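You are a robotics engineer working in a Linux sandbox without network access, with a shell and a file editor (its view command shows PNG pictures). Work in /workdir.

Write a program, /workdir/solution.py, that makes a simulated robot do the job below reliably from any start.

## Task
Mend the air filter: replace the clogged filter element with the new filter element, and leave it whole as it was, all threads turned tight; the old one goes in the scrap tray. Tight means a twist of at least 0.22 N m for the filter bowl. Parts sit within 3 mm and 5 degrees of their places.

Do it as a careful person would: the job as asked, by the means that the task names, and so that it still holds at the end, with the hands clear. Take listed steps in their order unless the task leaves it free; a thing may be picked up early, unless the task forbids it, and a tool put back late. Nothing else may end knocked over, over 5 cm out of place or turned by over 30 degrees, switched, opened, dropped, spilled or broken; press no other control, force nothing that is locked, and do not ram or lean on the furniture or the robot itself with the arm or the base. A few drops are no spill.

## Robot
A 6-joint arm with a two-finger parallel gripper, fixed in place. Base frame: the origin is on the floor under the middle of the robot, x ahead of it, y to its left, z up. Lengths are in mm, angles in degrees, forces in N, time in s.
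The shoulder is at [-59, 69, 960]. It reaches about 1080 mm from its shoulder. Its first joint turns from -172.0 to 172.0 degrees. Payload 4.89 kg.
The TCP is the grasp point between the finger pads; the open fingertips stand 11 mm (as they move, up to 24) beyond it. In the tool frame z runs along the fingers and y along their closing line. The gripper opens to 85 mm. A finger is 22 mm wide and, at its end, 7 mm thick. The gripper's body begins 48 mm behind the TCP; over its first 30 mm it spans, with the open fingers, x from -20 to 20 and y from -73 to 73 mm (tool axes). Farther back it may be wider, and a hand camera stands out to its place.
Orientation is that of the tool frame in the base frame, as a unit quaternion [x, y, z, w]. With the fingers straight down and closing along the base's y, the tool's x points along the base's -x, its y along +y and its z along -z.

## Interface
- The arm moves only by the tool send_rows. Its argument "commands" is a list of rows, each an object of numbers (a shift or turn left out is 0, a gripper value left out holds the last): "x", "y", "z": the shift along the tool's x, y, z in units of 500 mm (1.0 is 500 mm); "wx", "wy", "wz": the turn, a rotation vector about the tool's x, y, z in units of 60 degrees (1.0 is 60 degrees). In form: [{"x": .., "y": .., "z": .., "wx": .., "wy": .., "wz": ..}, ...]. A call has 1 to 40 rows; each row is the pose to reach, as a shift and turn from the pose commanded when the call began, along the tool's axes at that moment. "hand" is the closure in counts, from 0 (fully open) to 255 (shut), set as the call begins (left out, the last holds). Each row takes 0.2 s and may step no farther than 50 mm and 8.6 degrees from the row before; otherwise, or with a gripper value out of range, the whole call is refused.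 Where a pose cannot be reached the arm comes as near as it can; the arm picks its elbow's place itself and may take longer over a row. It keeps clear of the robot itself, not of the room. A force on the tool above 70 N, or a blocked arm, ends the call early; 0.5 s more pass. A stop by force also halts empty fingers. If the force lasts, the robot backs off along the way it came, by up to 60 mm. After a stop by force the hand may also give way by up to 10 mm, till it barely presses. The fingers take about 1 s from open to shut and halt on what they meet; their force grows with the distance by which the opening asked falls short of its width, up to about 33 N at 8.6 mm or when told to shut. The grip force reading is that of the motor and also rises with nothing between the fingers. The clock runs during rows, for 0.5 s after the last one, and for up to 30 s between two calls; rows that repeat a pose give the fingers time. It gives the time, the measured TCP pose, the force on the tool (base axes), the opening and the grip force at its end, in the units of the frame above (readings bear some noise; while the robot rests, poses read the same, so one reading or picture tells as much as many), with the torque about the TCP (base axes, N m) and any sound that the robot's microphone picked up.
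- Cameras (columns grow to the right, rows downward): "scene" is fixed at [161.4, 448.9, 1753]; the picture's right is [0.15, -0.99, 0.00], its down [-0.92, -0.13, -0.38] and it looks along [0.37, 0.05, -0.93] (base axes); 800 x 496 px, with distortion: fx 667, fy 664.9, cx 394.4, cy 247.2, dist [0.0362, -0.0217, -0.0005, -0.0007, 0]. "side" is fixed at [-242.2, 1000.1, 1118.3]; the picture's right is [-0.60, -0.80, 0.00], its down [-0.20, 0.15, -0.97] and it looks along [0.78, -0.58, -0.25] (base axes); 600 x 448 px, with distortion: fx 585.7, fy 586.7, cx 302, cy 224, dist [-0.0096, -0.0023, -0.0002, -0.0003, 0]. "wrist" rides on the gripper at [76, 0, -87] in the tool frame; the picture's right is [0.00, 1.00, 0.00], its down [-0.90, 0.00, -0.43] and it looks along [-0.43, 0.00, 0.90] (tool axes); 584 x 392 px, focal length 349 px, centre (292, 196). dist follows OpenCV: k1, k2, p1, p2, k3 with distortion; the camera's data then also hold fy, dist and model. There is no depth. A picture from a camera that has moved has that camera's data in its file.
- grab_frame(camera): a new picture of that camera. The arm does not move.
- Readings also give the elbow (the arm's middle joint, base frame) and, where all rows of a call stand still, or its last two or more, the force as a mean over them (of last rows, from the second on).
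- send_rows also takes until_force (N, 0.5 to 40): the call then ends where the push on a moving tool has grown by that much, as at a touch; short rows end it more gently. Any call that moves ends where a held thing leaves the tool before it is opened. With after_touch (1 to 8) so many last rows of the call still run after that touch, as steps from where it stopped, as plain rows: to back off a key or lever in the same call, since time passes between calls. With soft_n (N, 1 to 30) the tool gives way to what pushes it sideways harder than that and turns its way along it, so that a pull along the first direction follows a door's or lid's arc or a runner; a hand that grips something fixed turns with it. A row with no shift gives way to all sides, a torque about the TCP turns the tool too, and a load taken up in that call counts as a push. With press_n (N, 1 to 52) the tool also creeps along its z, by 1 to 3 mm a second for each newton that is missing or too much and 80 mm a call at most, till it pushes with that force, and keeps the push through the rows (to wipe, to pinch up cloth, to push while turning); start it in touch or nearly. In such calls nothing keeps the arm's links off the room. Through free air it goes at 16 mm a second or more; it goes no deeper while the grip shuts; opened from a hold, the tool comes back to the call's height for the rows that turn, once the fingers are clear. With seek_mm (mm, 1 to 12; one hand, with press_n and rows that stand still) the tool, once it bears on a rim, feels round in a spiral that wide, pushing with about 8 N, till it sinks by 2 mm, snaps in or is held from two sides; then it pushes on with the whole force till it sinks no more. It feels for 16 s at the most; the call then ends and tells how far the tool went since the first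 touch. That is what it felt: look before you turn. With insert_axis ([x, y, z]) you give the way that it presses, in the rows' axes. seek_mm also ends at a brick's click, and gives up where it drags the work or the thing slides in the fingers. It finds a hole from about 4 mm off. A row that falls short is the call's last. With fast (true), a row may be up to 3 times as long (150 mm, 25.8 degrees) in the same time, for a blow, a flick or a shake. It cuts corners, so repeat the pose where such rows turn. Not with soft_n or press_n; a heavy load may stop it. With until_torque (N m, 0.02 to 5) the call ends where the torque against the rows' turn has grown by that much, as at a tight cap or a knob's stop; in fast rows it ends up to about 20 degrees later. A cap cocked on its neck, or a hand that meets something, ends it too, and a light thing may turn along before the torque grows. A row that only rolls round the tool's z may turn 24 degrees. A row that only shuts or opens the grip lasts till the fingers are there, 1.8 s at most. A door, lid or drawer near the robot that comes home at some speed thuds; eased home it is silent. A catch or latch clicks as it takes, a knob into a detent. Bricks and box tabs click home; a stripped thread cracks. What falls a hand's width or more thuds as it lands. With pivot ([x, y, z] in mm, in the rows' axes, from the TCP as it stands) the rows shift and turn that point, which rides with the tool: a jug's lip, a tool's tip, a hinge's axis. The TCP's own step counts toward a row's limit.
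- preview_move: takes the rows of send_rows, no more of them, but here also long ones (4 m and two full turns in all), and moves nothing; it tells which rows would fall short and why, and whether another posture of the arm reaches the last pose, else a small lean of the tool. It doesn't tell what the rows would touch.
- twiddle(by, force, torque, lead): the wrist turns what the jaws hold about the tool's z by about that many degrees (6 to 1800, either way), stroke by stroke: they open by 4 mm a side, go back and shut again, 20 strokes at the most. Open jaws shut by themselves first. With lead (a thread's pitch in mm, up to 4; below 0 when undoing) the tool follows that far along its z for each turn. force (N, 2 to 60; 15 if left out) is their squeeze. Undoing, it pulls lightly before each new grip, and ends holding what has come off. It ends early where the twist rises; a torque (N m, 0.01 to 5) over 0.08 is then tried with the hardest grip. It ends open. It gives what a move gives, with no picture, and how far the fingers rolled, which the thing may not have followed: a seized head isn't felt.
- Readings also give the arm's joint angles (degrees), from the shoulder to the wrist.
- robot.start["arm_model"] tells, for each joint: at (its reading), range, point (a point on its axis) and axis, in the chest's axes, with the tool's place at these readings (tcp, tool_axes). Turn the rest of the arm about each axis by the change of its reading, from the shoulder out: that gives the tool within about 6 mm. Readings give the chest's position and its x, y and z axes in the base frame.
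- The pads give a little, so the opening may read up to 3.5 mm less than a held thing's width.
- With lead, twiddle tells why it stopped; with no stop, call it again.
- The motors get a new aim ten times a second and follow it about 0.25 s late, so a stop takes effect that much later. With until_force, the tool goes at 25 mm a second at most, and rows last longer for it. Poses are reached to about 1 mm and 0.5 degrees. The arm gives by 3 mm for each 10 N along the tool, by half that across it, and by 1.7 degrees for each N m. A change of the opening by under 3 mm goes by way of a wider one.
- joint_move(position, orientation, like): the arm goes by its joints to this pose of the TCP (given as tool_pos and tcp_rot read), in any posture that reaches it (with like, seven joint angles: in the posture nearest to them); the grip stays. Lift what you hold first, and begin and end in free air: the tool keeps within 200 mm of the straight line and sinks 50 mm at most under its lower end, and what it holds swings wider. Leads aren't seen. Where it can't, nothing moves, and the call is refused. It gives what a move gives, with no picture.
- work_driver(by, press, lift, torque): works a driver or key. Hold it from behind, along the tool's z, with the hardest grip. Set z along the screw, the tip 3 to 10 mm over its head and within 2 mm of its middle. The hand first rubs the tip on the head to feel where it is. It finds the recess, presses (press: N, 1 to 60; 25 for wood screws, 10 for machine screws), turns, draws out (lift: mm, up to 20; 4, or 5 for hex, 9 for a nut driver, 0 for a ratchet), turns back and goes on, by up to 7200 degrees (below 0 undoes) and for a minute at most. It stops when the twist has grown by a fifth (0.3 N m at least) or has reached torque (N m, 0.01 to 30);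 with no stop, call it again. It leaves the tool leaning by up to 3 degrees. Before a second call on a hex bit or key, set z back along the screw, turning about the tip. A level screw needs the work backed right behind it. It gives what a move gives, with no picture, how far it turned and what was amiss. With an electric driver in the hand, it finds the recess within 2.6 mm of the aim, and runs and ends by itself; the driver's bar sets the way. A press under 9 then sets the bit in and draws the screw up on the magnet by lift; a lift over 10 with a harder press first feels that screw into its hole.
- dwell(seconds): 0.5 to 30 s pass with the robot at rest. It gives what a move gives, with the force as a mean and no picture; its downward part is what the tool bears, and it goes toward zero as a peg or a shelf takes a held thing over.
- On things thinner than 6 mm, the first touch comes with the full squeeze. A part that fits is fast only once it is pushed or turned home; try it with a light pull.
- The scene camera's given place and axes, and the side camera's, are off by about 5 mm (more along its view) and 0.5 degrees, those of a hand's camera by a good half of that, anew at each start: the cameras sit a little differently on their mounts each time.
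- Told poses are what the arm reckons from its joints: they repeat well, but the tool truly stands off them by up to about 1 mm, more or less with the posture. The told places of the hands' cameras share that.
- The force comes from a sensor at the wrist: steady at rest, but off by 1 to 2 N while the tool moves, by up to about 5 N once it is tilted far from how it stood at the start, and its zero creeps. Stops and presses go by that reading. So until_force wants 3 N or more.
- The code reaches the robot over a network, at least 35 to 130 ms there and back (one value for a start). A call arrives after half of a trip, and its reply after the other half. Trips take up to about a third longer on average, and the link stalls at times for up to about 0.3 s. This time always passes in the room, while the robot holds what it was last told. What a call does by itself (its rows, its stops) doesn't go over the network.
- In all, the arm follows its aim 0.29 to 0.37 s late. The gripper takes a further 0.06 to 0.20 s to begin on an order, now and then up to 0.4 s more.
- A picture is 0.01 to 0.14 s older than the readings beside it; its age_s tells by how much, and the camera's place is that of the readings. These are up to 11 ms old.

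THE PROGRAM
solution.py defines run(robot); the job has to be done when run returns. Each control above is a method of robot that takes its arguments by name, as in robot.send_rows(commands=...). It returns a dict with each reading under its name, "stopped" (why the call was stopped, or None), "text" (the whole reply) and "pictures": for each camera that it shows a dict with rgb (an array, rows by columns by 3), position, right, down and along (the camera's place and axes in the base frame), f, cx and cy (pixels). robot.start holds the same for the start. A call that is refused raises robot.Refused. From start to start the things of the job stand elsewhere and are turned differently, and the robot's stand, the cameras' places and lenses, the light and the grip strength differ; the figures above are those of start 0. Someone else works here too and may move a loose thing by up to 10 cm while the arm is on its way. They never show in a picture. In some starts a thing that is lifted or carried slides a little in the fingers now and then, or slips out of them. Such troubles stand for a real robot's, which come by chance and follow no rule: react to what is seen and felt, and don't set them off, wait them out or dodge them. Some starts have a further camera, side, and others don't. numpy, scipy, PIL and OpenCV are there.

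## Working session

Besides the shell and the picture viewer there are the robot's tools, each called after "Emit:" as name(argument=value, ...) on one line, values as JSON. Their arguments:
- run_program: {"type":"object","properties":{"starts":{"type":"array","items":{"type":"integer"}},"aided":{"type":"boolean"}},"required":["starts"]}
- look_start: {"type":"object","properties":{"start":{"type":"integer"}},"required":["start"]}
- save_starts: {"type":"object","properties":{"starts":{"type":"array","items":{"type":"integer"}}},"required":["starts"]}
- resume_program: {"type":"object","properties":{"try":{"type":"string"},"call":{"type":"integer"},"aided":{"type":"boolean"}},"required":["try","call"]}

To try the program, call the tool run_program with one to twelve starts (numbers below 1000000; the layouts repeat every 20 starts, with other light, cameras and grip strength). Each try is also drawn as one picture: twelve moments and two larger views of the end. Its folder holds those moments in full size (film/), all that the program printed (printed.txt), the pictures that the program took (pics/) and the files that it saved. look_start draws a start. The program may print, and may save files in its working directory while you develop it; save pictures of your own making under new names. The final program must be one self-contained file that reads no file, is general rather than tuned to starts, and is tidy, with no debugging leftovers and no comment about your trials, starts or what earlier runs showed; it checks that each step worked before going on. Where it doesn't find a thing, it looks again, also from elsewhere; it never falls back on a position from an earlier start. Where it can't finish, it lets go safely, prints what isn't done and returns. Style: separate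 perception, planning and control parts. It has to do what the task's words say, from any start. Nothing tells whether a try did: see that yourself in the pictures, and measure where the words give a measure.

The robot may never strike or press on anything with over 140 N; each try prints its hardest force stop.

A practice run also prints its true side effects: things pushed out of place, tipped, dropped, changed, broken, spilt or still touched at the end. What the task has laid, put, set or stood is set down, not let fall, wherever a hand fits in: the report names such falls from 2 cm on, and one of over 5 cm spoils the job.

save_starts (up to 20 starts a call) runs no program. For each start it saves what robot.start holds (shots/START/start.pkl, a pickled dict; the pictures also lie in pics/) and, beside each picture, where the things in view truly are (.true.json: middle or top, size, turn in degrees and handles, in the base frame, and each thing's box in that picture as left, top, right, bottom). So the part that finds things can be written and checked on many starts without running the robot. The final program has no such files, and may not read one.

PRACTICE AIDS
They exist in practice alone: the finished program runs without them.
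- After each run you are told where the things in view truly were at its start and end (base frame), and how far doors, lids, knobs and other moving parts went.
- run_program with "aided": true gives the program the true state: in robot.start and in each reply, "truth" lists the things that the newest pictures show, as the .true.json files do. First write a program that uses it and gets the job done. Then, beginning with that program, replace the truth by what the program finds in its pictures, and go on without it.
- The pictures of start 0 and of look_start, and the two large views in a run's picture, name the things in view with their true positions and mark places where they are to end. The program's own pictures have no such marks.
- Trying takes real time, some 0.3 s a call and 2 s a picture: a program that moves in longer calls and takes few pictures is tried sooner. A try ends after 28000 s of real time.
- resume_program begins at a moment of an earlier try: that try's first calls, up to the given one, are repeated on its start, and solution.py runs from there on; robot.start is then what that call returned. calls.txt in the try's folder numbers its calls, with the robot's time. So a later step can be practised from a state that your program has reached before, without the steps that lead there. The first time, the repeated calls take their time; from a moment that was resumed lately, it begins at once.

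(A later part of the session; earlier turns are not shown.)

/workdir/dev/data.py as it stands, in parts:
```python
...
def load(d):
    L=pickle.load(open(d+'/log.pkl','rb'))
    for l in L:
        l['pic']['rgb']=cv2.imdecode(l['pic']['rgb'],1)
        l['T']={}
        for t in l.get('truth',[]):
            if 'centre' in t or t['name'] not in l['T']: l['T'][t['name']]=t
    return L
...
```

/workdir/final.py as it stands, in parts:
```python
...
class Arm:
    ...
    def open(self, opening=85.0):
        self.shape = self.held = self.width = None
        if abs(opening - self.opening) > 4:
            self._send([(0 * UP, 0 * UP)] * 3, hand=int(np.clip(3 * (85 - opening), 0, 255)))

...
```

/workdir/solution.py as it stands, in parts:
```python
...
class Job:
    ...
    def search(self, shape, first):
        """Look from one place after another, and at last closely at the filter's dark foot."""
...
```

Emit:
run_program(starts=[352,373,394,415,436,457,478,499,1014,2016,3003,4009])

```text
start 352: the program ran to its end; ended at 414 s after 209 calls; force stops 0; side effects: none; picture: runs/024_start352/film.png
truly, at the start (base frame, mm): new filter element middle [490.0, 632.0, 764.0], turned 73.0 degrees; filter bowl middle [440.0, 455.0, 847.0], turned -90.0 degrees; clogged filter element middle [440.0, 455.0, 830.0], turned -90.0 degrees; scrap tray top [390.0, 599.0, 744.0], turned -90.0 degrees; filter stand middle [440.0, 455.0, 792.0], turned -90.0 degrees; scrap tray middle [390.0, 599.0, 750.0], turned -90.0 degrees
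truly, at the end (base frame, mm): new filter element middle [440.0, 455.0, 830.0], turned 65.0 degrees; filter bowl middle [440.0, 455.0, 847.0], turned -179.0 degrees; clogged filter element middle [390.0, 600.0, 764.0], turned -77.0 degrees; scrap tray top [390.0, 599.0, 744.0], turned -90.0 degrees; scrap tray middle [390.0, 599.0, 750.0], turned -90.0 degrees; filter stand middle [440.0, 455.0, 792.0], turned -90.0 degrees; spares tray middle [512.0, 611.0, 750.0], turned -87.0 degrees; folded blue t-shirt middle [464.0, 881.0, 769.0], turned -89.0 degrees; leaflet middle [703.0, 448.0, 873.0], turned -98.0 degrees; folded blue t-shirt middle [481.0, 886.0, 749.0], turned -91.0 degrees
Next: find the filter.
Next: find the new element and the scrap tray.
Next: take off the bowl.
Next: put the clogged element in the scrap tray.
Next: fit the new element.
Next: put the bowl back on.
Next: screw the bowl tight.
The bowl is tight at 0.38 N m.
Next: check the scrap tray.
The air filter is mended.

start 373: the program ran to its end; ended at 413 s after 214 calls; force stops 0; side effects: none; picture: runs/024_start373/film.png
truly, at the start (base frame, mm): new filter element middle [492.0, 662.0, 764.0], turned -138.0 degrees; filter bowl middle [440.0, 555.0, 847.0], turned -90.0 degrees; clogged filter element middle [440.0, 555.0, 830.0], turned -90.0 degrees; scrap tray top [365.0, 720.0, 744.0], turned -90.0 degrees; red filter middle [596.0, 130.0, 753.0], turned -90.0 degrees; camera body middle [580.0, 15.0, 766.0], turned -90.0 degrees; extension tube middle [670.0, 130.0, 756.0], turned -90.0 degrees; optics holder middle [670.0, 130.0, 745.0], turned -90.0 degrees; camera lens middle [744.0, 130.0, 789.0], turned -90.0 degrees; lock ring middle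 [720.0, 15.0, 746.0], turned -90.0 degrees
truly, at the end (base frame, mm): new filter element middle [440.0, 555.0, 830.0], turned -125.0 degrees; filter bowl middle [440.0, 555.0, 847.0], turned 177.0 degrees; clogged filter element middle [365.0, 721.0, 764.0], turned -77.0 degrees; scrap tray top [365.0, 720.0, 744.0], turned -90.0 degrees; scrap tray middle [365.0, 720.0, 750.0], turned -90.0 degrees; spares tray middle [484.0, 703.0, 750.0], turned -93.0 degrees; filter stand middle [440.0, 555.0, 792.0], turned -90.0 degrees; folded blue t-shirt middle [463.0, 981.0, 769.0], turned -89.0 degrees; folded blue t-shirt middle [480.0, 986.0, 749.0], turned -91.0 degrees
Next: find the filter.
Next: find the new element and the scrap tray.
Next: take off the bowl.
Next: put the clogged element in the scrap tray.
Next: fit the new element.
Next: put the bowl back on.
Next: screw the bowl tight.
The bowl is tight at 0.40 N m.
Next: check the scrap tray.
The air filter is mended.

start 394: the program ran to its end; ended at 414 s after 211 calls; force stops 0; side effects: none; picture: runs/024_start394/film.png
truly, at the start (base frame, mm): new filter element middle [733.0, -499.0, 764.0], turned -97.0 degrees; filter bowl middle [605.0, -440.0, 847.0], turned 180.0 degrees; clogged filter element middle [605.0, -440.0, 830.0], turned 180.0 degrees; scrap tray top [770.0, -365.0, 744.0], turned 180.0 degrees; filter stand middle [605.0, -440.0, 792.0], turned 180.0 degrees
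truly, at the end (base frame, mm): new filter element middle [605.0, -440.0, 830.0], turned -100.0 degrees; filter bowl middle [605.0, -440.0, 847.0], turned 92.0 degrees; clogged filter element middle [768.0, -365.0, 764.0], turned -167.0 degrees; scrap tray top [770.0, -365.0, 744.0], turned 180.0 degrees; scrap tray middle [770.0, -365.0, 750.0], turned 180.0 degrees; filter stand middle [605.0, -440.0, 792.0], turned -180.0 degrees; spares tray middle [775.0, -520.0, 750.0], turned -178.0 degrees; folded blue t-shirt middle [1031.0, -464.0, 769.0], turned -179.0 degrees; folded blue t-shirt middle [1036.0, -481.0, 749.0], turned 179.0 degrees
Next: find the filter.
Next: find the new element and the scrap tray.
Next: take off the bowl.
Next: put the clogged element in the scrap tray.
Next: fit the new element.
Next: put the bowl back on.
Next: screw the bowl tight.
The bowl is tight at 0.37 N m.
Next: check the scrap tray.
The air filter is mended.

start 415: the program ran to its end; ended at 415 s after 211 calls; force stops 0; side effects: none; picture: runs/024_start415/film.png
truly, at the start (base frame, mm): new filter element middle [621.0, 615.0, 764.0], turned -52.0 degrees; filter bowl middle [540.0, 455.0, 847.0], turned -90.0 degrees; clogged filter element middle [540.0, 455.0, 830.0], turned -90.0 degrees; scrap tray top [465.0, 620.0, 744.0], turned -90.0 degrees
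truly, at the end (base frame, mm): new filter element middle [540.0, 455.0, 830.0], turned -58.0 degrees; filter bowl middle [540.0, 455.0, 847.0], turned 179.0 degrees; clogged filter element middle [466.0, 621.0, 764.0], turned -75.0 degrees; scrap tray top [465.0, 620.0, 744.0], turned -90.0 degrees; scrap tray middle [465.0, 620.0, 750.0], turned -90.0 degrees; filter stand middle [540.0, 455.0, 792.0], turned -90.0 degrees; spares tray middle [646.0, 606.0, 750.0], turned -95.0 degrees; folded blue t-shirt middle [564.0, 881.0, 769.0], turned -89.0 degrees; folded blue t-shirt middle [581.0, 886.0, 749.0], turned -91.0 degrees
Next: find the filter.
Next: find the new element and the scrap tray.
Next: take off the bowl.
Next: put the clogged element in the scrap tray.
Next: fit the new element.
Next: put the bowl back on.
Next: screw the bowl tight.
The bowl is tight at 0.37 N m.
Next: check the scrap tray.
The air filter is mended.

start 436: the program ran to its end; ended at 404 s after 205 calls; force stops 0; side effects: none; picture: runs/024_start436/film.png
truly, at the start (base frame, mm): new filter element middle [684.0, -531.0, 764.0], turned -179.0 degrees; filter bowl middle [605.0, -440.0, 847.0], turned 180.0 degrees; clogged filter element middle [605.0, -440.0, 830.0], turned 180.0 degrees; scrap tray top [770.0, -365.0, 744.0], turned 180.0 degrees; filter stand middle [605.0, -440.0, 792.0], turned 180.0 degrees
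truly, at the end (base frame, mm): new filter element middle [605.0, -440.0, 830.0], turned -149.0 degrees; filter bowl middle [605.0, -440.0, 847.0], turned 90.0 degrees; clogged filter element middle [770.0, -366.0, 764.0], turned -171.0 degrees; scrap tray top [770.0, -365.0, 744.0], turned -180.0 degrees; scrap tray middle [770.0, -365.0, 750.0], turned -180.0 degrees; filter stand middle [605.0, -440.0, 792.0], turned -180.0 degrees; spares tray middle [670.0, -563.0, 750.0], turned -179.0 degrees; folded blue t-shirt middle [1031.0, -464.0, 769.0], turned -179.0 degrees; folded blue t-shirt middle [1036.0, -481.0, 749.0], turned 179.0 degrees
Next: find the filter.
Next: find the new element and the scrap tray.
Next: take off the bowl.
Next: put the clogged element in the scrap tray.
Next: fit the new element.
Next: put the bowl back on.
Next: screw the bowl tight.
The bowl is tight at 0.38 N m.
Next: check the scrap tray.
The air filter is mended.

start 457: the program ran to its end; ended at 434 s after 224 calls; force stops 0; side effects: none; picture: runs/024_start457/film.png
truly, at the start (base frame, mm): new filter element middle [534.0, 683.0, 764.0], turned -150.0 degrees; filter bowl middle [490.0, 505.0, 847.0], turned -90.0 degrees; clogged filter element middle [490.0, 505.0, 830.0], turned -90.0 degrees; scrap tray top [415.0, 670.0, 744.0], turned -90.0 degrees; filter stand middle [490.0, 505.0, 792.0], turned -90.0 degrees; scrap tray middle [415.0, 670.0, 750.0], turned -90.0 degrees; spares tray middle [564.0, 658.0, 750.0], turned -79.0 degrees
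truly, at the end (base frame, mm): new filter element middle [490.0, 505.0, 830.0], turned -157.0 degrees; filter bowl middle [490.0, 505.0, 847.0], turned 178.0 degrees; clogged filter element middle [415.0, 670.0, 764.0], turned -77.0 degrees; scrap tray top [415.0, 670.0, 744.0], turned -90.0 degrees; scrap tray middle [415.0, 670.0, 750.0], turned -90.0 degrees; spares tray middle [564.0, 658.0, 750.0], turned -79.0 degrees; filter stand middle [490.0, 505.0, 792.0], turned -90.0 degrees; folded blue t-shirt middle [514.0, 931.0, 769.0], turned -89.0 degrees; folded blue t-shirt middle [531.0, 936.0, 749.0], turned -91.0 degrees
Next: find the filter.
Next: find the new element and the scrap tray.
Next: take off the bowl.
Next: put the clogged element in the scrap tray.
Next: fit the new element.
Setback: the fingers did not get round the new element.
Next: fit the new element.
Next: put the bowl back on.
Next: screw the bowl tight.
The bowl is tight at 0.38 N m.
Next: check the scrap tray.
The air filter is mended.

start 478: the program ran to its end; ended at 417 s after 217 calls; force stops 0; side effects: none; picture: runs/024_start478/film.png
truly, at the start (base frame, mm): new filter element middle [449.0, 688.0, 764.0], turned 57.0 degrees; filter bowl middle [390.0, 555.0, 847.0], turned -90.0 degrees; clogged filter element middle [390.0, 555.0, 830.0], turned -90.0 degrees; scrap tray top [315.0, 720.0, 744.0], turned -90.0 degrees; leaflet middle [665.0, 440.0, 873.0], turned -90.0 degrees; red filter middle [546.0, 130.0, 753.0], turned -90.0 degrees; extension tube middle [620.0, 130.0, 756.0], turned -90.0 degrees; optics holder middle [620.0, 130.0, 745.0], turned -90.0 degrees; camera lens middle [694.0, 130.0, 789.0], turned -90.0 degrees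; camera body middle [530.0, 15.0, 766.0], turned -90.0 degrees; filter stand middle [390.0, 555.0, 792.0], turned -90.0 degrees
truly, at the end (base frame, mm): new filter element middle [390.0, 555.0, 830.0], turned 54.0 degrees; filter bowl middle [390.0, 555.0, 847.0], turned -173.0 degrees; clogged filter element middle [315.0, 720.0, 764.0], turned -76.0 degrees; scrap tray top [315.0, 720.0, 744.0], turned -90.0 degrees; scrap tray middle [315.0, 720.0, 750.0], turned -90.0 degrees; filter stand middle [390.0, 555.0, 792.0], turned -90.0 degrees; spares tray middle [480.0, 720.0, 750.0], turned -96.0 degrees; folded blue t-shirt middle [414.0, 981.0, 769.0], turned -89.0 degrees; folded blue t-shirt middle [431.0, 986.0, 749.0], turned -91.0 degrees
Next: find the filter.
Next: find the new element and the scrap tray.
Next: take off the bowl.
Next: put the clogged element in the scrap tray.
Next: fit the new element.
Next: put the bowl back on.
Next: screw the bowl tight.
The bowl is tight at 0.36 N m.
Next: check the scrap tray.
The air filter is mended.

start 499: the program ran to its end; ended at 415 s after 213 calls; force stops 0; side effects: none; picture: runs/024_start499/film.png
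truly, at the start (base frame, mm): new filter element middle [427.0, 689.0, 764.0], turned 3.0 degrees; filter bowl middle [390.0, 505.0, 847.0], turned -90.0 degrees; clogged filter element middle [390.0, 505.0, 830.0], turned -90.0 degrees; scrap tray top [315.0, 670.0, 744.0], turned -90.0 degrees; leaflet middle [686.0, 432.0, 873.0], turned -78.0 degrees; filter stand middle [390.0, 505.0, 792.0], turned -90.0 degrees; red filter middle [546.0, 80.0, 753.0], turned -90.0 degrees; extension tube middle [620.0, 80.0, 756.0], turned -90.0 degrees; camera lens middle [694.0, 80.0, 789.0], turned -90.0 degrees; optics holder middle [620.0, 80.0, 745.0], turned -90.0 degrees; spares tray middle [452.0, 660.0, 750.0], turned -87.0 degrees
truly, at the end (base frame, mm): new filter element middle [390.0, 505.0, 830.0], turned -5.0 degrees; filter bowl middle [390.0, 505.0, 847.0], turned 180.0 degrees; clogged filter element middle [315.0, 670.0, 764.0], turned -76.0 degrees; scrap tray top [315.0, 670.0, 744.0], turned -90.0 degrees; scrap tray middle [315.0, 670.0, 750.0], turned -90.0 degrees; spares tray middle [452.0, 660.0, 750.0], turned -87.0 degrees; filter stand middle [390.0, 505.0, 792.0], turned -90.0 degrees; folded blue t-shirt middle [414.0, 931.0, 769.0], turned -89.0 degrees; folded blue t-shirt middle [431.0, 936.0, 749.0], turned -91.0 degrees
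Next: find the filter.
Next: find the new element and the scrap tray.
Next: take off the bowl.
Next: put the clogged element in the scrap tray.
Next: fit the new element.
Next: put the bowl back on.
Next: screw the bowl tight.
The bowl is tight at 0.38 N m.
Next: check the scrap tray.
The air filter is mended.

start 1014: the program ran to its end; ended at 400 s after 214 calls; force stops 0; side effects: none; picture: runs/024_start1014/film.png
truly, at the start (base frame, mm): new filter element middle [733.0, -499.0, 764.0], turned -97.0 degrees; filter bowl middle [605.0, -440.0, 847.0], turned 180.0 degrees; clogged filter element middle [605.0, -440.0, 830.0], turned 180.0 degrees; scrap tray top [770.0, -365.0, 744.0], turned 180.0 degrees; filter stand middle [605.0, -440.0, 792.0], turned 180.0 degrees
truly, at the end (base frame, mm): new filter element middle [605.0, -440.0, 830.0], turned -100.0 degrees; filter bowl middle [605.0, -440.0, 847.0], turned 84.0 degrees; clogged filter element middle [771.0, -366.0, 764.0], turned -168.0 degrees; scrap tray top [770.0, -365.0, 744.0], turned 180.0 degrees; scrap tray middle [770.0, -365.0, 750.0], turned 180.0 degrees; filter stand middle [605.0, -440.0, 792.0], turned 180.0 degrees; spares tray middle [775.0, -520.0, 750.0], turned -178.0 degrees; folded blue t-shirt middle [1031.0, -464.0, 769.0], turned -179.0 degrees; folded blue t-shirt middle [1036.0, -481.0, 749.0], turned 179.0 degrees
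Next: find the filter.
Next: find the new element and the scrap tray.
Next: take off the bowl.
Next: put the clogged element in the scrap tray.
Next: fit the new element.
Next: put the bowl back on.
Next: screw the bowl tight.
The bowl is tight at 0.38 N m.
Next: check the scrap tray.
The air filter is mended.

start 2016: the program ran to its end; ended at 421 s after 211 calls; force stops 0; side effects: none; picture: runs/024_start2016/film.png
truly, at the start (base frame, mm): new filter element middle [684.0, -531.0, 764.0], turned -179.0 degrees; filter bowl middle [605.0, -440.0, 847.0], turned 180.0 degrees; clogged filter element middle [605.0, -440.0, 830.0], turned 180.0 degrees; scrap tray top [770.0, -365.0, 744.0], turned 180.0 degrees; filter stand middle [605.0, -440.0, 792.0], turned 180.0 degrees
truly, at the end (base frame, mm): new filter element middle [605.0, -440.0, 830.0], turned -149.0 degrees; filter bowl middle [605.0, -440.0, 847.0], turned 90.0 degrees; clogged filter element middle [771.0, -365.0, 764.0], turned -167.0 degrees; scrap tray top [770.0, -365.0, 744.0], turned 180.0 degrees; scrap tray middle [770.0, -365.0, 750.0], turned 180.0 degrees; filter stand middle [605.0, -440.0, 792.0], turned 180.0 degrees; spares tray middle [670.0, -563.0, 750.0], turned -179.0 degrees; folded blue t-shirt middle [1031.0, -464.0, 769.0], turned -179.0 degrees; folded blue t-shirt middle [1036.0, -481.0, 749.0], turned 179.0 degrees
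Next: find the filter.
Next: find the new element and the scrap tray.
Next: take off the bowl.
Next: put the clogged element in the scrap tray.
Next: fit the new element.
Next: put the bowl back on.
Next: screw the bowl tight.
The bowl is tight at 0.36 N m.
Next: check the scrap tray.
The air filter is mended.

start 3003: the program ran to its end; ended at 400 s after 211 calls; force stops 0; side effects: none; picture: runs/024_start3003/film.png
truly, at the start (base frame, mm): new filter element middle [543.0, 622.0, 764.0], turned 96.0 degrees; filter bowl middle [390.0, 505.0, 847.0], turned -90.0 degrees; clogged filter element middle [390.0, 505.0, 830.0], turned -90.0 degrees; scrap tray top [315.0, 670.0, 744.0], turned -90.0 degrees; scrap tray middle [315.0, 670.0, 750.0], turned -90.0 degrees; filter stand middle [390.0, 505.0, 792.0], turned -90.0 degrees
truly, at the end (base frame, mm): new filter element middle [390.0, 505.0, 830.0], turned 98.0 degrees; filter bowl middle [390.0, 505.0, 847.0], turned -178.0 degrees; clogged filter element middle [316.0, 670.0, 764.0], turned -76.0 degrees; scrap tray top [315.0, 670.0, 744.0], turned -90.0 degrees; scrap tray middle [315.0, 670.0, 750.0], turned -90.0 degrees; filter stand middle [390.0, 505.0, 792.0], turned -90.0 degrees; spares tray middle [513.0, 580.0, 750.0], turned -89.0 degrees; folded blue t-shirt middle [414.0, 931.0, 769.0], turned -89.0 degrees; folded blue t-shirt middle [431.0, 936.0, 749.0], turned -91.0 degrees
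Next: find the filter.
Next: find the new element and the scrap tray.
Next: take off the bowl.
Next: put the clogged element in the scrap tray.
Next: fit the new element.
Next: put the bowl back on.
Next: screw the bowl tight.
The bowl is tight at 0.38 N m.
Next: check the scrap tray.
The air filter is mended.

start 4009: the program ran to its end; ended at 421 s after 211 calls; force stops 0; side effects: none; picture: runs/024_start4009/film.png
truly, at the start (base frame, mm): new filter element middle [504.0, 716.0, 764.0], turned -23.0 degrees; filter bowl middle [440.0, 505.0, 847.0], turned -90.0 degrees; clogged filter element middle [440.0, 505.0, 830.0], turned -90.0 degrees; scrap tray top [365.0, 670.0, 744.0], turned -90.0 degrees; leaflet middle [712.0, 411.0, 873.0], turned -102.0 degrees; red filter middle [596.0, 80.0, 753.0], turned -90.0 degrees; extension tube middle [670.0, 80.0, 756.0], turned -90.0 degrees; optics holder middle [670.0, 80.0, 745.0], turned -90.0 degrees; camera lens middle [744.0, 80.0, 789.0], turned -90.0 degrees; filter stand middle [440.0, 505.0, 792.0], turned -90.0 degrees; camera body middle [580.0, -35.0, 766.0], turned -90.0 degrees; lock ring middle [720.0, -35.0, 746.0], turned -90.0 degrees
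truly, at the end (base frame, mm): new filter element middle [440.0, 505.0, 830.0], turned -31.0 degrees; filter bowl middle [440.0, 505.0, 847.0], turned 180.0 degrees; clogged filter element middle [366.0, 671.0, 764.0], turned -76.0 degrees; scrap tray top [365.0, 670.0, 744.0], turned -90.0 degrees; scrap tray middle [365.0, 670.0, 750.0], turned -90.0 degrees; spares tray middle [490.0, 675.0, 750.0], turned -95.0 degrees; filter stand middle [440.0, 505.0, 792.0], turned -90.0 degrees; folded blue t-shirt middle [464.0, 931.0, 769.0], turned -89.0 degrees; folded blue t-shirt middle [481.0, 936.0, 749.0], turned -91.0 degrees
Next: find the filter.
Next: find the new element and the scrap tray.
Next: take off the bowl.
Next: put the clogged element in the scrap tray.
Next: fit the new element.
Next: put the bowl back on.
Next: screw the bowl tight.
The bowl is tight at 0.38 N m.
Next: check the scrap tray.
The air filter is mended.
```

```bash
cd /workdir && python3 - <<'EOF'
import json,glob,numpy as np,cv2
rows=[]
for d in ('runs/022_start163','runs/024_start457'):
    fs=sorted(glob.glob(d+'/pics/*wrist.json'))
    z=[json.load(open(f))['position'] for f in fs]
    low=[i for i,p in enumerate(z) if 868<p[2]<879]
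    # first low view is the scrap tray; the next is the first descent on the new element
    i=low[1]
    print(d,[(fs[k].split('/')[-1][:3],np.round(z[k]).astype(int).tolist()) for k in range(i-2,i+5)])
    ims=[cv2.resize(cv2.imread(fs[k].replace('.json','.png')),(438,294)) for k in (i-2,i-1,i,i+1)]
    rows.append(np.hstack(ims))
cv2.imwrite('/tmp/retries.png',np.vstack(rows))
# how far each part sat from its usual place in the fingers, from the camera's height at the set-downs
for d in sorted(glob.glob('runs/02[24]_start*')):
    z=[round(json.load(open(f))['position'][2]) for f in sorted(glob.glob(d+'/pics/*wrist.json'))]
    print(d[5:], [v for v in z if v<900])
EOF
```

```text
runs/022_start163 [('160', [400, 604, 1176]), ('164', [450, 485, 935]), ('168', [450, 486, 873]), ('174', [351, 465, 1044]), ('177', [335, 452, 988]), ('182', [334, 452, 939]), ('186', [334, 450, 1046])]
runs/024_start457 [('151', [481, 626, 980]), ('156', [504, 611, 934]), ('160', [504, 611, 873]), ('166', [447, 470, 1044]), ('169', [431, 458, 987]), ('173', [432, 458, 940]), ('178', [428, 457, 1046])]
022_start100 [872, 864, 882]
022_start121 [882, 899, 870, 873, 882]
022_start142 [882, 870, 874, 883]
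022_start163 [882, 866, 873, 873, 881]
022_start184 [883, 871, 874, 881]
022_start205 [881, 870, 851, 880]
022_start226 [882, 871, 873, 882]
022_start247 [888, 872, 874, 882]
022_start268 [882, 871, 874, 880]
022_start289 [892, 871, 874, 882]
022_start310 [882, 870, 874, 882]
022_start331 [884, 870, 872, 882]
024_start1014 [883, 871, 874, 883]
024_start2016 [882, 871, 874, 883]
024_start3003 [882, 870, 872, 882]
024_start352 [882, 871, 874, 882]
024_start373 [882, 870, 873, 882]
024_start394 [883, 870, 873, 882]
024_start4009 [883, 870, 873, 882]
024_start415 [882, 870, 873, 882]
024_start436 [882, 871, 874, 883]
024_start457 [882, 870, 888, 873, 882]
024_start478 [882, 870, 873, 881]
024_start499 [883, 871, 874, 882]
```

View /tmp/retries.png

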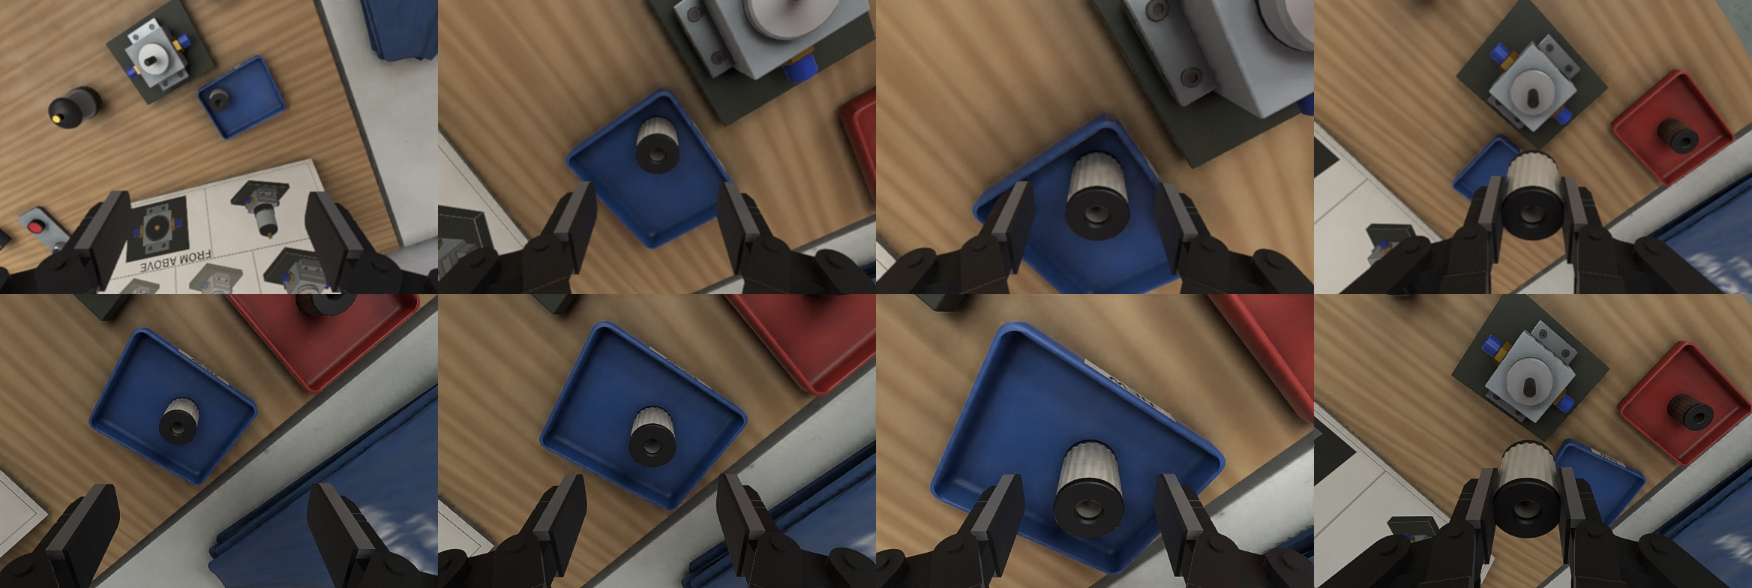

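```bash
cd /workdir && python3 - <<'EOF'
import json,glob,numpy as np,cv2
rows=[]
for d,zlow in (('runs/022_start163',866),('runs/024_start457',888)):
    fs=sorted(glob.glob(d+'/pics/*wrist.json'))
    z=[json.load(open(f))['position'] for f in fs]
    lows=[i for i,p in enumerate(z) if p[2]<900]
    i=lows[2]
    print(d,[(fs[k].split('/')[-1][:3],np.round(z[k]).astype(int).tolist()) for k in range(i-4,i+6)])
    rows.append(np.hstack([cv2.resize(cv2.imread(fs[k].replace('.json','.png')),(438,294)) for k in (i-2,i-1,i,i+1)]))
cv2.imwrite('/tmp/retries2.png',np.vstack(rows))
EOF
```

```text
runs/022_start163 [('131', [274, 605, 866]), ('136', [274, 601, 979]), ('138', [485, 569, 979]), ('141', [487, 570, 935]), ('146', [486, 570, 873]), ('150', [485, 568, 979]), ('152', [462, 546, 1175]), ('155', [396, 602, 1176]), ('157', [373, 440, 1176]), ('160', [400, 604, 1176])]
runs/024_start457 [('132', [367, 611, 870]), ('137', [368, 608, 980]), ('139', [480, 626, 980]), ('142', [481, 628, 933]), ('147', [482, 628, 888]), ('151', [481, 626, 980]), ('156', [504, 611, 934]), ('160', [504, 611, 873]), ('166', [447, 470, 1044]), ('169', [431, 458, 987])]
```

View /tmp/retries2.png

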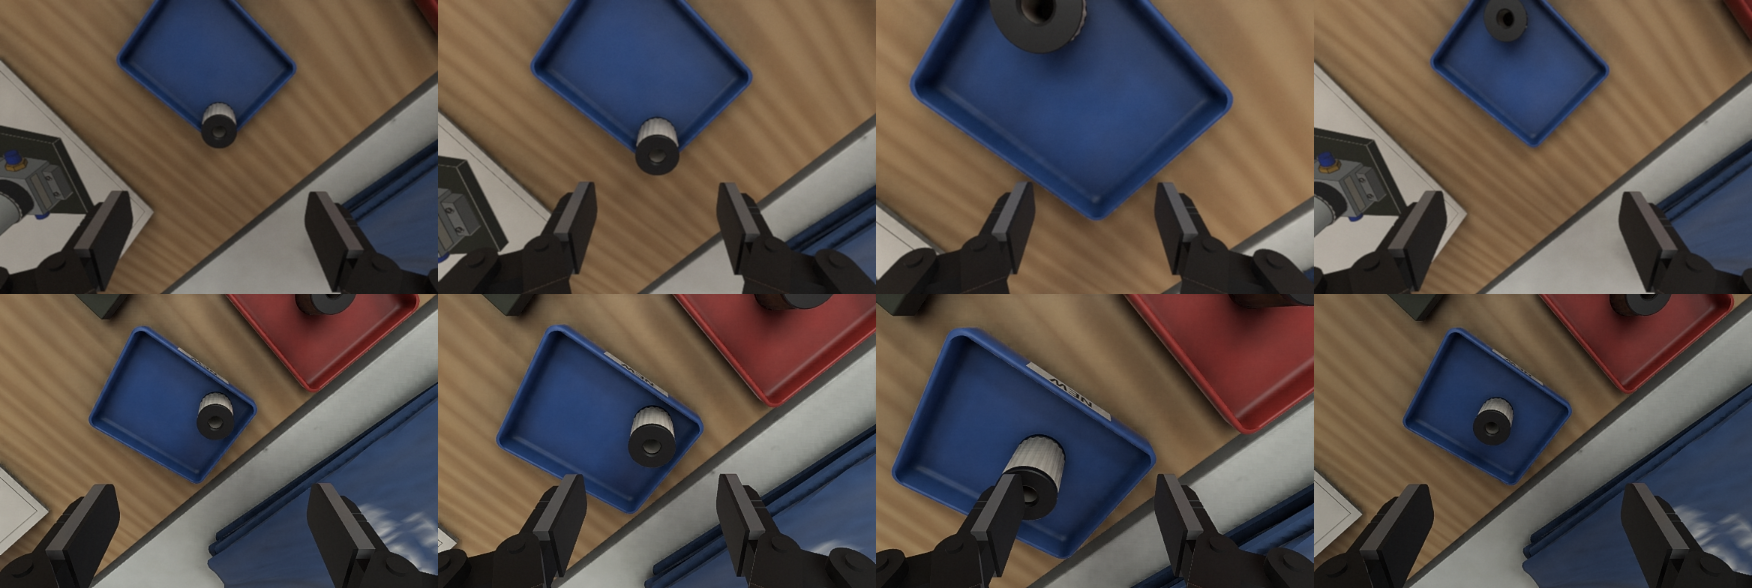

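Emit:
run_program(starts=[50120,61745,72386,83907,94568,105231,216872,327494,438116,549757,660378,771999])

```text
start 50120: the program ran to its end; ended at 406 s after 208 calls; force stops 0; side effects: none; picture: runs/025_start50120/film.png
truly, at the start (base frame, mm): new filter element middle [622.0, 714.0, 764.0], turned -21.0 degrees; filter bowl middle [540.0, 555.0, 847.0], turned -90.0 degrees; clogged filter element middle [540.0, 555.0, 830.0], turned -90.0 degrees; scrap tray top [465.0, 720.0, 744.0], turned -90.0 degrees; filter stand middle [540.0, 555.0, 792.0], turned -90.0 degrees; scrap tray middle [465.0, 720.0, 750.0], turned -90.0 degrees; spares tray middle [592.0, 728.0, 750.0], turned -91.0 degrees
truly, at the end (base frame, mm): new filter element middle [540.0, 556.0, 830.0], turned -27.0 degrees; filter bowl middle [540.0, 555.0, 847.0], turned 178.0 degrees; clogged filter element middle [466.0, 720.0, 764.0], turned -78.0 degrees; scrap tray top [465.0, 720.0, 744.0], turned -90.0 degrees; scrap tray middle [465.0, 720.0, 750.0], turned -90.0 degrees; spares tray middle [592.0, 728.0, 750.0], turned -91.0 degrees; filter stand middle [540.0, 555.0, 792.0], turned -90.0 degrees; folded blue t-shirt middle [564.0, 981.0, 769.0], turned -89.0 degrees; folded blue t-shirt middle [581.0, 986.0, 749.0], turned -91.0 degrees
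Next: find the filter.
Next: find the new element and the scrap tray.
Next: take off the bowl.
Next: put the clogged element in the scrap tray.
Next: fit the new element.
Next: put the bowl back on.
Next: screw the bowl tight.
The bowl is tight at 0.37 N m.
Next: check the scrap tray.
The air filter is mended.

start 61745: the program ran to its end; ended at 413 s after 211 calls; force stops 0; side effects: none; picture: runs/025_start61745/film.png
truly, at the start (base frame, mm): new filter element middle [631.0, 739.0, 764.0], turned 114.0 degrees; filter bowl middle [540.0, 555.0, 847.0], turned -90.0 degrees; clogged filter element middle [540.0, 555.0, 830.0], turned -90.0 degrees; scrap tray top [465.0, 720.0, 744.0], turned -90.0 degrees; filter stand middle [540.0, 555.0, 792.0], turned -90.0 degrees; red filter middle [696.0, 130.0, 753.0], turned -90.0 degrees
truly, at the end (base frame, mm): new filter element middle [540.0, 556.0, 830.0], turned 109.0 degrees; filter bowl middle [540.0, 555.0, 847.0], turned 179.0 degrees; clogged filter element middle [465.0, 720.0, 764.0], turned -77.0 degrees; scrap tray top [465.0, 720.0, 744.0], turned -90.0 degrees; scrap tray middle [465.0, 720.0, 750.0], turned -90.0 degrees; spares tray middle [610.0, 712.0, 750.0], turned -99.0 degrees; filter stand middle [540.0, 555.0, 792.0], turned -90.0 degrees; folded blue t-shirt middle [563.0, 981.0, 769.0], turned -89.0 degrees; folded blue t-shirt middle [580.0, 986.0, 749.0], turned -91.0 degrees
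Next: find the filter.
Next: find the new element and the scrap tray.
Next: take off the bowl.
Next: put the clogged element in the scrap tray.
Next: fit the new element.
Next: put the bowl back on.
Next: screw the bowl tight.
The bowl is tight at 0.37 N m.
Next: check the scrap tray.
The air filter is mended.

start 72386: the program ran to its end; ended at 435 s after 212 calls; force stops 0; side effects: none; picture: runs/025_start72386/film.png
truly, at the start (base frame, mm): new filter element middle [639.0, 626.0, 764.0], turned 81.0 degrees; filter bowl middle [540.0, 505.0, 847.0], turned -90.0 degrees; clogged filter element middle [540.0, 505.0, 830.0], turned -90.0 degrees; scrap tray top [465.0, 670.0, 744.0], turned -90.0 degrees
truly, at the end (base frame, mm): new filter element middle [540.0, 505.0, 830.0], turned 79.0 degrees; filter bowl middle [540.0, 505.0, 847.0], turned 176.0 degrees; clogged filter element middle [465.0, 671.0, 764.0], turned -77.0 degrees; scrap tray top [465.0, 670.0, 744.0], turned -90.0 degrees; scrap tray middle [465.0, 670.0, 750.0], turned -90.0 degrees; filter stand middle [540.0, 505.0, 792.0], turned -90.0 degrees; spares tray middle [629.0, 668.0, 750.0], turned -92.0 degrees; folded blue t-shirt middle [564.0, 931.0, 769.0], turned -89.0 degrees; folded blue t-shirt middle [581.0, 936.0, 749.0], turned -91.0 degrees
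Next: find the filter.
Next: find the new element and the scrap tray.
Next: take off the bowl.
Next: put the clogged element in the scrap tray.
Next: fit the new element.
Next: put the bowl back on.
Next: screw the bowl tight.
The bowl is tight at 0.40 N m.
Next: check the scrap tray.
The air filter is mended.

start 83907: the program ran to its end; ended at 429 s after 212 calls; force stops 0; side effects: none; picture: runs/025_start83907/film.png
truly, at the start (base frame, mm): new filter element middle [475.0, 579.0, 764.0], turned -37.0 degrees; filter bowl middle [440.0, 405.0, 847.0], turned -90.0 degrees; clogged filter element middle [440.0, 405.0, 830.0], turned -90.0 degrees; scrap tray top [365.0, 570.0, 744.0], turned -90.0 degrees; scrap tray middle [365.0, 570.0, 750.0], turned -90.0 degrees; filter stand middle [440.0, 405.0, 792.0], turned -90.0 degrees
truly, at the end (base frame, mm): new filter element middle [440.0, 405.0, 830.0], turned -47.0 degrees; filter bowl middle [440.0, 405.0, 847.0], turned 170.0 degrees; clogged filter element middle [365.0, 570.0, 764.0], turned -73.0 degrees; scrap tray top [365.0, 570.0, 744.0], turned -90.0 degrees; scrap tray middle [365.0, 570.0, 750.0], turned -90.0 degrees; spares tray middle [502.0, 571.0, 750.0], turned -93.0 degrees; filter stand middle [440.0, 405.0, 792.0], turned -90.0 degrees; folded blue t-shirt middle [464.0, 831.0, 769.0], turned -89.0 degrees; folded blue t-shirt middle [481.0, 836.0, 749.0], turned -91.0 degrees
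Next: find the filter.
Next: find the new element and the scrap tray.
Next: take off the bowl.
Next: put the clogged element in the scrap tray.
Next: fit the new element.
Next: put the bowl back on.
Next: screw the bowl tight.
The bowl is tight at 0.37 N m.
Next: check the scrap tray.
The air filter is mended.

start 94568: the program ran to its end; ended at 420 s after 212 calls; force stops 0; side effects: none; picture: runs/025_start94568/film.png
truly, at the start (base frame, mm): new filter element middle [602.0, 637.0, 764.0], turned 152.0 degrees; filter bowl middle [540.0, 455.0, 847.0], turned -90.0 degrees; clogged filter element middle [540.0, 455.0, 830.0], turned -90.0 degrees; scrap tray top [465.0, 620.0, 744.0], turned -90.0 degrees
truly, at the end (base frame, mm): new filter element middle [540.0, 455.0, 830.0], turned 143.0 degrees; filter bowl middle [540.0, 455.0, 847.0], turned 175.0 degrees; clogged filter element middle [465.0, 617.0, 764.0], turned -75.0 degrees; scrap tray top [465.0, 620.0, 744.0], turned -90.0 degrees; scrap tray middle [465.0, 620.0, 750.0], turned -90.0 degrees; filter stand middle [540.0, 455.0, 792.0], turned -90.0 degrees; spares tray middle [634.0, 624.0, 750.0], turned -86.0 degrees; folded blue t-shirt middle [564.0, 881.0, 769.0], turned -89.0 degrees; folded blue t-shirt middle [581.0, 886.0, 749.0], turned -91.0 degrees
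Next: find the filter.
Next: find the new element and the scrap tray.
Next: take off the bowl.
Next: put the clogged element in the scrap tray.
Next: fit the new element.
Next: put the bowl back on.
Next: screw the bowl tight.
The bowl is tight at 0.40 N m.
Next: check the scrap tray.
The air filter is mended.

start 105231: the program ran to its end; ended at 414 s after 211 calls; force stops 0; side effects: none; picture: runs/025_start105231/film.png
truly, at the start (base frame, mm): new filter element middle [506.0, 687.0, 764.0], turned 78.0 degrees; filter bowl middle [390.0, 505.0, 847.0], turned -90.0 degrees; clogged filter element middle [390.0, 505.0, 830.0], turned -90.0 degrees; scrap tray top [315.0, 670.0, 744.0], turned -90.0 degrees; leaflet middle [693.0, 463.0, 873.0], turned -93.0 degrees; filter stand middle [390.0, 505.0, 792.0], turned -90.0 degrees; red filter middle [546.0, 80.0, 753.0], turned -90.0 degrees
truly, at the end (base frame, mm): new filter element middle [390.0, 505.0, 830.0], turned 75.0 degrees; filter bowl middle [390.0, 505.0, 847.0], turned -174.0 degrees; clogged filter element middle [315.0, 671.0, 764.0], turned -76.0 degrees; scrap tray top [315.0, 670.0, 744.0], turned -90.0 degrees; scrap tray middle [315.0, 670.0, 750.0], turned -90.0 degrees; filter stand middle [390.0, 505.0, 792.0], turned -90.0 degrees; spares tray middle [482.0, 657.0, 750.0], turned -90.0 degrees; folded blue t-shirt middle [414.0, 931.0, 769.0], turned -89.0 degrees; folded blue t-shirt middle [431.0, 936.0, 749.0], turned -91.0 degrees
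Next: find the filter.
Next: find the new element and the scrap tray.
Next: take off the bowl.
Next: put the clogged element in the scrap tray.
Next: fit the new element.
Next: put the bowl back on.
Next: screw the bowl tight.
The bowl is tight at 0.38 N m.
Next: check the scrap tray.
The air filter is mended.

start 216872: the program ran to its end; ended at 425 s after 214 calls; force stops 0; side effects: none; picture: runs/025_start216872/film.png
truly, at the start (base frame, mm): new filter element middle [490.0, 632.0, 764.0], turned 73.0 degrees; filter bowl middle [440.0, 455.0, 847.0], turned -90.0 degrees; clogged filter element middle [440.0, 455.0, 830.0], turned -90.0 degrees; scrap tray top [390.0, 599.0, 744.0], turned -90.0 degrees; scrap tray middle [390.0, 599.0, 750.0], turned -90.0 degrees
truly, at the end (base frame, mm): new filter element middle [440.0, 455.0, 830.0], turned 58.0 degrees; filter bowl middle [440.0, 455.0, 847.0], turned -178.0 degrees; clogged filter element middle [390.0, 600.0, 764.0], turned -77.0 degrees; scrap tray top [390.0, 599.0, 744.0], turned -90.0 degrees; scrap tray middle [390.0, 599.0, 750.0], turned -90.0 degrees; filter stand middle [440.0, 455.0, 792.0], turned -90.0 degrees; spares tray middle [512.0, 611.0, 750.0], turned -87.0 degrees; folded blue t-shirt middle [464.0, 881.0, 769.0], turned -89.0 degrees; leaflet middle [703.0, 448.0, 873.0], turned -98.0 degrees; folded blue t-shirt middle [481.0, 886.0, 749.0], turned -91.0 degrees
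Next: find the filter.
Next: find the new element and the scrap tray.
Next: take off the bowl.
Next: put the clogged element in the scrap tray.
Next: fit the new element.
Next: put the bowl back on.
Next: screw the bowl tight.
The bowl is tight at 0.39 N m.
Next: check the scrap tray.
The air filter is mended.

start 327494: the program ran to its end; ended at 460 s after 223 calls; force stops 0; side effects: none; picture: runs/025_start327494/film.png
truly, at the start (base frame, mm): new filter element middle [733.0, -499.0, 764.0], turned -97.0 degrees; filter bowl middle [605.0, -440.0, 847.0], turned 180.0 degrees; clogged filter element middle [605.0, -440.0, 830.0], turned 180.0 degrees; scrap tray top [770.0, -365.0, 744.0], turned 180.0 degrees; filter stand middle [605.0, -440.0, 792.0], turned 180.0 degrees; scrap tray middle [770.0, -365.0, 750.0], turned 180.0 degrees; spares tray middle [775.0, -520.0, 750.0], turned -178.0 degrees
truly, at the end (base frame, mm): new filter element middle [605.0, -440.0, 830.0], turned -100.0 degrees; filter bowl middle [605.0, -440.0, 847.0], turned 88.0 degrees; clogged filter element middle [770.0, -365.0, 764.0], turned -167.0 degrees; scrap tray top [770.0, -365.0, 744.0], turned 180.0 degrees; scrap tray middle [770.0, -365.0, 750.0], turned 180.0 degrees; filter stand middle [605.0, -440.0, 792.0], turned 180.0 degrees; spares tray middle [775.0, -520.0, 750.0], turned -178.0 degrees; folded blue t-shirt middle [1031.0, -464.0, 769.0], turned -179.0 degrees; folded blue t-shirt middle [1036.0, -481.0, 749.0], turned 179.0 degrees
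Next: find the filter.
Next: find the new element and the scrap tray.
Next: take off the bowl.
Next: put the clogged element in the scrap tray.
Next: fit the new element.
Setback: the fingers did not get round the new element.
Next: fit the new element.
Next: put the bowl back on.
Next: screw the bowl tight.
The bowl is tight at 0.40 N m.
Next: check the scrap tray.
The air filter is mended.

start 438116: the program ran to its end; ended at 420 s after 211 calls; force stops 0; side effects: none; picture: runs/025_start438116/film.png
truly, at the start (base frame, mm): new filter element middle [684.0, -531.0, 764.0], turned -179.0 degrees; filter bowl middle [605.0, -440.0, 847.0], turned 180.0 degrees; clogged filter element middle [605.0, -440.0, 830.0], turned 180.0 degrees; scrap tray top [770.0, -365.0, 744.0], turned 180.0 degrees; filter stand middle [605.0, -440.0, 792.0], turned 180.0 degrees; scrap tray middle [770.0, -365.0, 750.0], turned 180.0 degrees
truly, at the end (base frame, mm): new filter element middle [605.0, -440.0, 830.0], turned -149.0 degrees; filter bowl middle [605.0, -440.0, 847.0], turned 91.0 degrees; clogged filter element middle [770.0, -364.0, 764.0], turned -172.0 degrees; scrap tray top [770.0, -365.0, 744.0], turned 180.0 degrees; scrap tray middle [770.0, -365.0, 750.0], turned 180.0 degrees; filter stand middle [605.0, -440.0, 792.0], turned -180.0 degrees; spares tray middle [671.0, -563.0, 750.0], turned -179.0 degrees; folded blue t-shirt middle [1031.0, -464.0, 769.0], turned -179.0 degrees; folded blue t-shirt middle [1036.0, -481.0, 749.0], turned 179.0 degrees
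Next: find the filter.
Next: find the new element and the scrap tray.
Next: take off the bowl.
Next: put the clogged element in the scrap tray.
Next: fit the new element.
Next: put the bowl back on.
Next: screw the bowl tight.
The bowl is tight at 0.39 N m.
Next: check the scrap tray.
The air filter is mended.

start 549757: the program ran to its end; ended at 427 s after 216 calls; force stops 0; side effects: none; picture: runs/025_start549757/film.png
truly, at the start (base frame, mm): new filter element middle [534.0, 683.0, 764.0], turned -150.0 degrees; filter bowl middle [490.0, 505.0, 847.0], turned -90.0 degrees; clogged filter element middle [490.0, 505.0, 830.0], turned -90.0 degrees; scrap tray top [415.0, 670.0, 744.0], turned -90.0 degrees; red filter middle [646.0, 80.0, 753.0], turned -90.0 degrees; extension tube middle [720.0, 80.0, 756.0], turned -90.0 degrees; optics holder middle [720.0, 80.0, 745.0], turned -90.0 degrees; camera body middle [630.0, -35.0, 766.0], turned -90.0 degrees; leaflet middle [794.0, 412.0, 873.0], turned -105.0 degrees; camera lens middle [794.0, 80.0, 789.0], turned -90.0 degrees
truly, at the end (base frame, mm): new filter element middle [490.0, 505.0, 830.0], turned -157.0 degrees; filter bowl middle [490.0, 505.0, 847.0], turned -179.0 degrees; clogged filter element middle [415.0, 670.0, 764.0], turned -83.0 degrees; scrap tray top [415.0, 670.0, 744.0], turned -90.0 degrees; scrap tray middle [415.0, 670.0, 750.0], turned -90.0 degrees; spares tray middle [564.0, 658.0, 750.0], turned -79.0 degrees; filter stand middle [490.0, 505.0, 792.0], turned -90.0 degrees; folded blue t-shirt middle [514.0, 931.0, 769.0], turned -89.0 degrees; folded blue t-shirt middle [531.0, 936.0, 749.0], turned -91.0 degrees
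Next: find the filter.
Next: find the new element and the scrap tray.
Next: take off the bowl.
Next: put the clogged element in the scrap tray.
Next: fit the new element.
Next: put the bowl back on.
Next: screw the bowl tight.
The bowl is tight at 0.40 N m.
Next: check the scrap tray.
The air filter is mended.

start 660378: the program ran to its end; ended at 422 s after 211 calls; force stops 0; side effects: none; picture: runs/025_start660378/film.png
truly, at the start (base frame, mm): new filter element middle [449.0, 688.0, 764.0], turned 57.0 degrees; filter bowl middle [390.0, 555.0, 847.0], turned -90.0 degrees; clogged filter element middle [390.0, 555.0, 830.0], turned -90.0 degrees; scrap tray top [315.0, 720.0, 744.0], turned -90.0 degrees; filter stand middle [390.0, 555.0, 792.0], turned -90.0 degrees; scrap tray middle [315.0, 720.0, 750.0], turned -90.0 degrees
truly, at the end (base frame, mm): new filter element middle [390.0, 555.0, 830.0], turned 54.0 degrees; filter bowl middle [390.0, 555.0, 847.0], turned 177.0 degrees; clogged filter element middle [315.0, 720.0, 764.0], turned -76.0 degrees; scrap tray top [315.0, 720.0, 744.0], turned -90.0 degrees; scrap tray middle [315.0, 720.0, 750.0], turned -90.0 degrees; filter stand middle [390.0, 555.0, 792.0], turned -90.0 degrees; spares tray middle [480.0, 720.0, 750.0], turned -96.0 degrees; folded blue t-shirt middle [414.0, 981.0, 769.0], turned -89.0 degrees; folded blue t-shirt middle [431.0, 986.0, 749.0], turned -91.0 degrees
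Next: find the filter.
Next: find the new element and the scrap tray.
Next: take off the bowl.
Next: put the clogged element in the scrap tray.
Next: fit the new element.
Next: put the bowl back on.
Next: screw the bowl tight.
The bowl is tight at 0.41 N m.
Next: check the scrap tray.
The air filter is mended.

start 771999: the program ran to its end; ended at 420 s after 212 calls; force stops 0; side effects: none; picture: runs/025_start771999/film.png
truly, at the start (base frame, mm): new filter element middle [427.0, 689.0, 764.0], turned 3.0 degrees; filter bowl middle [390.0, 505.0, 847.0], turned -90.0 degrees; clogged filter element middle [390.0, 505.0, 830.0], turned -90.0 degrees; scrap tray top [315.0, 670.0, 744.0], turned -90.0 degrees; scrap tray middle [315.0, 670.0, 750.0], turned -90.0 degrees; filter stand middle [390.0, 505.0, 792.0], turned -90.0 degrees
truly, at the end (base frame, mm): new filter element middle [390.0, 505.0, 830.0], turned -2.0 degrees; filter bowl middle [390.0, 505.0, 847.0], turned -178.0 degrees; clogged filter element middle [315.0, 670.0, 764.0], turned -76.0 degrees; scrap tray top [315.0, 670.0, 744.0], turned -90.0 degrees; scrap tray middle [315.0, 670.0, 750.0], turned -90.0 degrees; spares tray middle [452.0, 660.0, 750.0], turned -87.0 degrees; filter stand middle [390.0, 505.0, 792.0], turned -90.0 degrees; folded blue t-shirt middle [414.0, 931.0, 769.0], turned -89.0 degrees; folded blue t-shirt middle [431.0, 936.0, 749.0], turned -91.0 degrees
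Next: find the filter.
Next: find the new element and the scrap tray.
Next: take off the bowl.
Next: put the clogged element in the scrap tray.
Next: fit the new element.
Next: put the bowl back on.
Next: screw the bowl tight.
The bowl is tight at 0.36 N m.
Next: check the scrap tray.
The air filter is mended.
```

```bash
cd /workdir && python3 - <<'EOF'
import json,glob,numpy as np,cv2,re,os
def pics(d):
    fs=sorted(glob.glob(d+'/pics/*wrist.json')); return fs,[json.load(open(f))['position'] for f in fs]
im=lambda f: cv2.resize(cv2.imread(f.replace('.json','.png')),(438,294))
fs,z=pics('runs/025_start327494')
print([(f.split('/')[-1][:3],round(p[2])) for f,p in zip(fs,z)][18:36])
i=[k for k,p in enumerate(z) if p[2]<895][2]
row1=np.hstack([im(fs[k]) for k in (i-2,i-1,i,i+1)])
# bowl in the fingers just before it is stood on the bench
row2=[]
for d in ('022_start310','022_start289','022_start100','022_start247'):
    fs,z=pics('runs/'+d); i=[k for k,p in enumerate(z) if p[2]<895][0]; row2.append(im(fs[i]))
cv2.imwrite('/tmp/last_check.png',np.vstack([row1,np.hstack(row2)]))
tw=[float(re.search(r'tight at (\S+)',open(p).read()).group(1)) for p in glob.glob('runs/02[245]_*/printed.txt')]
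print(len(tw),min(tw),max(tw))
print('setbacks',[(p.split('/')[1],l.strip()) for p in sorted(glob.glob('runs/02[245]_*/printed.txt')) for l in open(p) if 'Setback' in l])
inj=[open(p).read() for p in glob.glob('runs/0*/printed.txt')]
inj=[t for t in inj if 'dropped (' in t]
print('forced drops',len(inj),'finished',sum('is mended' in t for t in inj))
EOF
cmp solution.py runs/025_start771999/solution.py && echo "final file is the tested one"; grep -nE '#' solution.py; grep -nE '^(import|from) ' solution.py
```

```text
[('110', 997), ('113', 936), ('120', 963), ('125', 902), ('130', 871), ('135', 981), ('137', 980), ('140', 934), ('145', 874), ('149', 980), ('154', 925), ('158', 863), ('164', 1044), ('167', 977), ('171', 929), ('176', 1046), ('178', 1003), ('181', 943)]
36 0.35 0.41
setbacks [('022_start163', 'Setback: the fingers did not get round the new element.'), ('024_start457', 'Setback: the fingers did not get round the new element.'), ('025_start327494', 'Setback: the fingers did not get round the new element.')]
forced drops 34 finished 25
final file is the tested one
57:# ----------------------------------------------------------------------------
58:# Perception: pictures in, places of things out
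59:# ----------------------------------------------------------------------------
63:BLEED = 0.25  # pixels by which blur moves an edge towards its dark side
552:# ----------------------------------------------------------------------------
553:# Planning: places of things in, poses of the hand out
554:# ----------------------------------------------------------------------------
862:# ----------------------------------------------------------------------------
863:# Control: moving the arm, and the steps of the job
864:# ----------------------------------------------------------------------------
1015:    # Getting about and finding things
1110:    # Handling parts
1215:    # Working the thread
1265:    # The steps
7:from contextlib import suppress
8:from dataclasses import dataclass, replace
9:from functools import cached_property
11:import cv2
12:import numpy as np
13:from scipy.optimize import least_squares
14:from scipy.spatial.transform import Rotation
```

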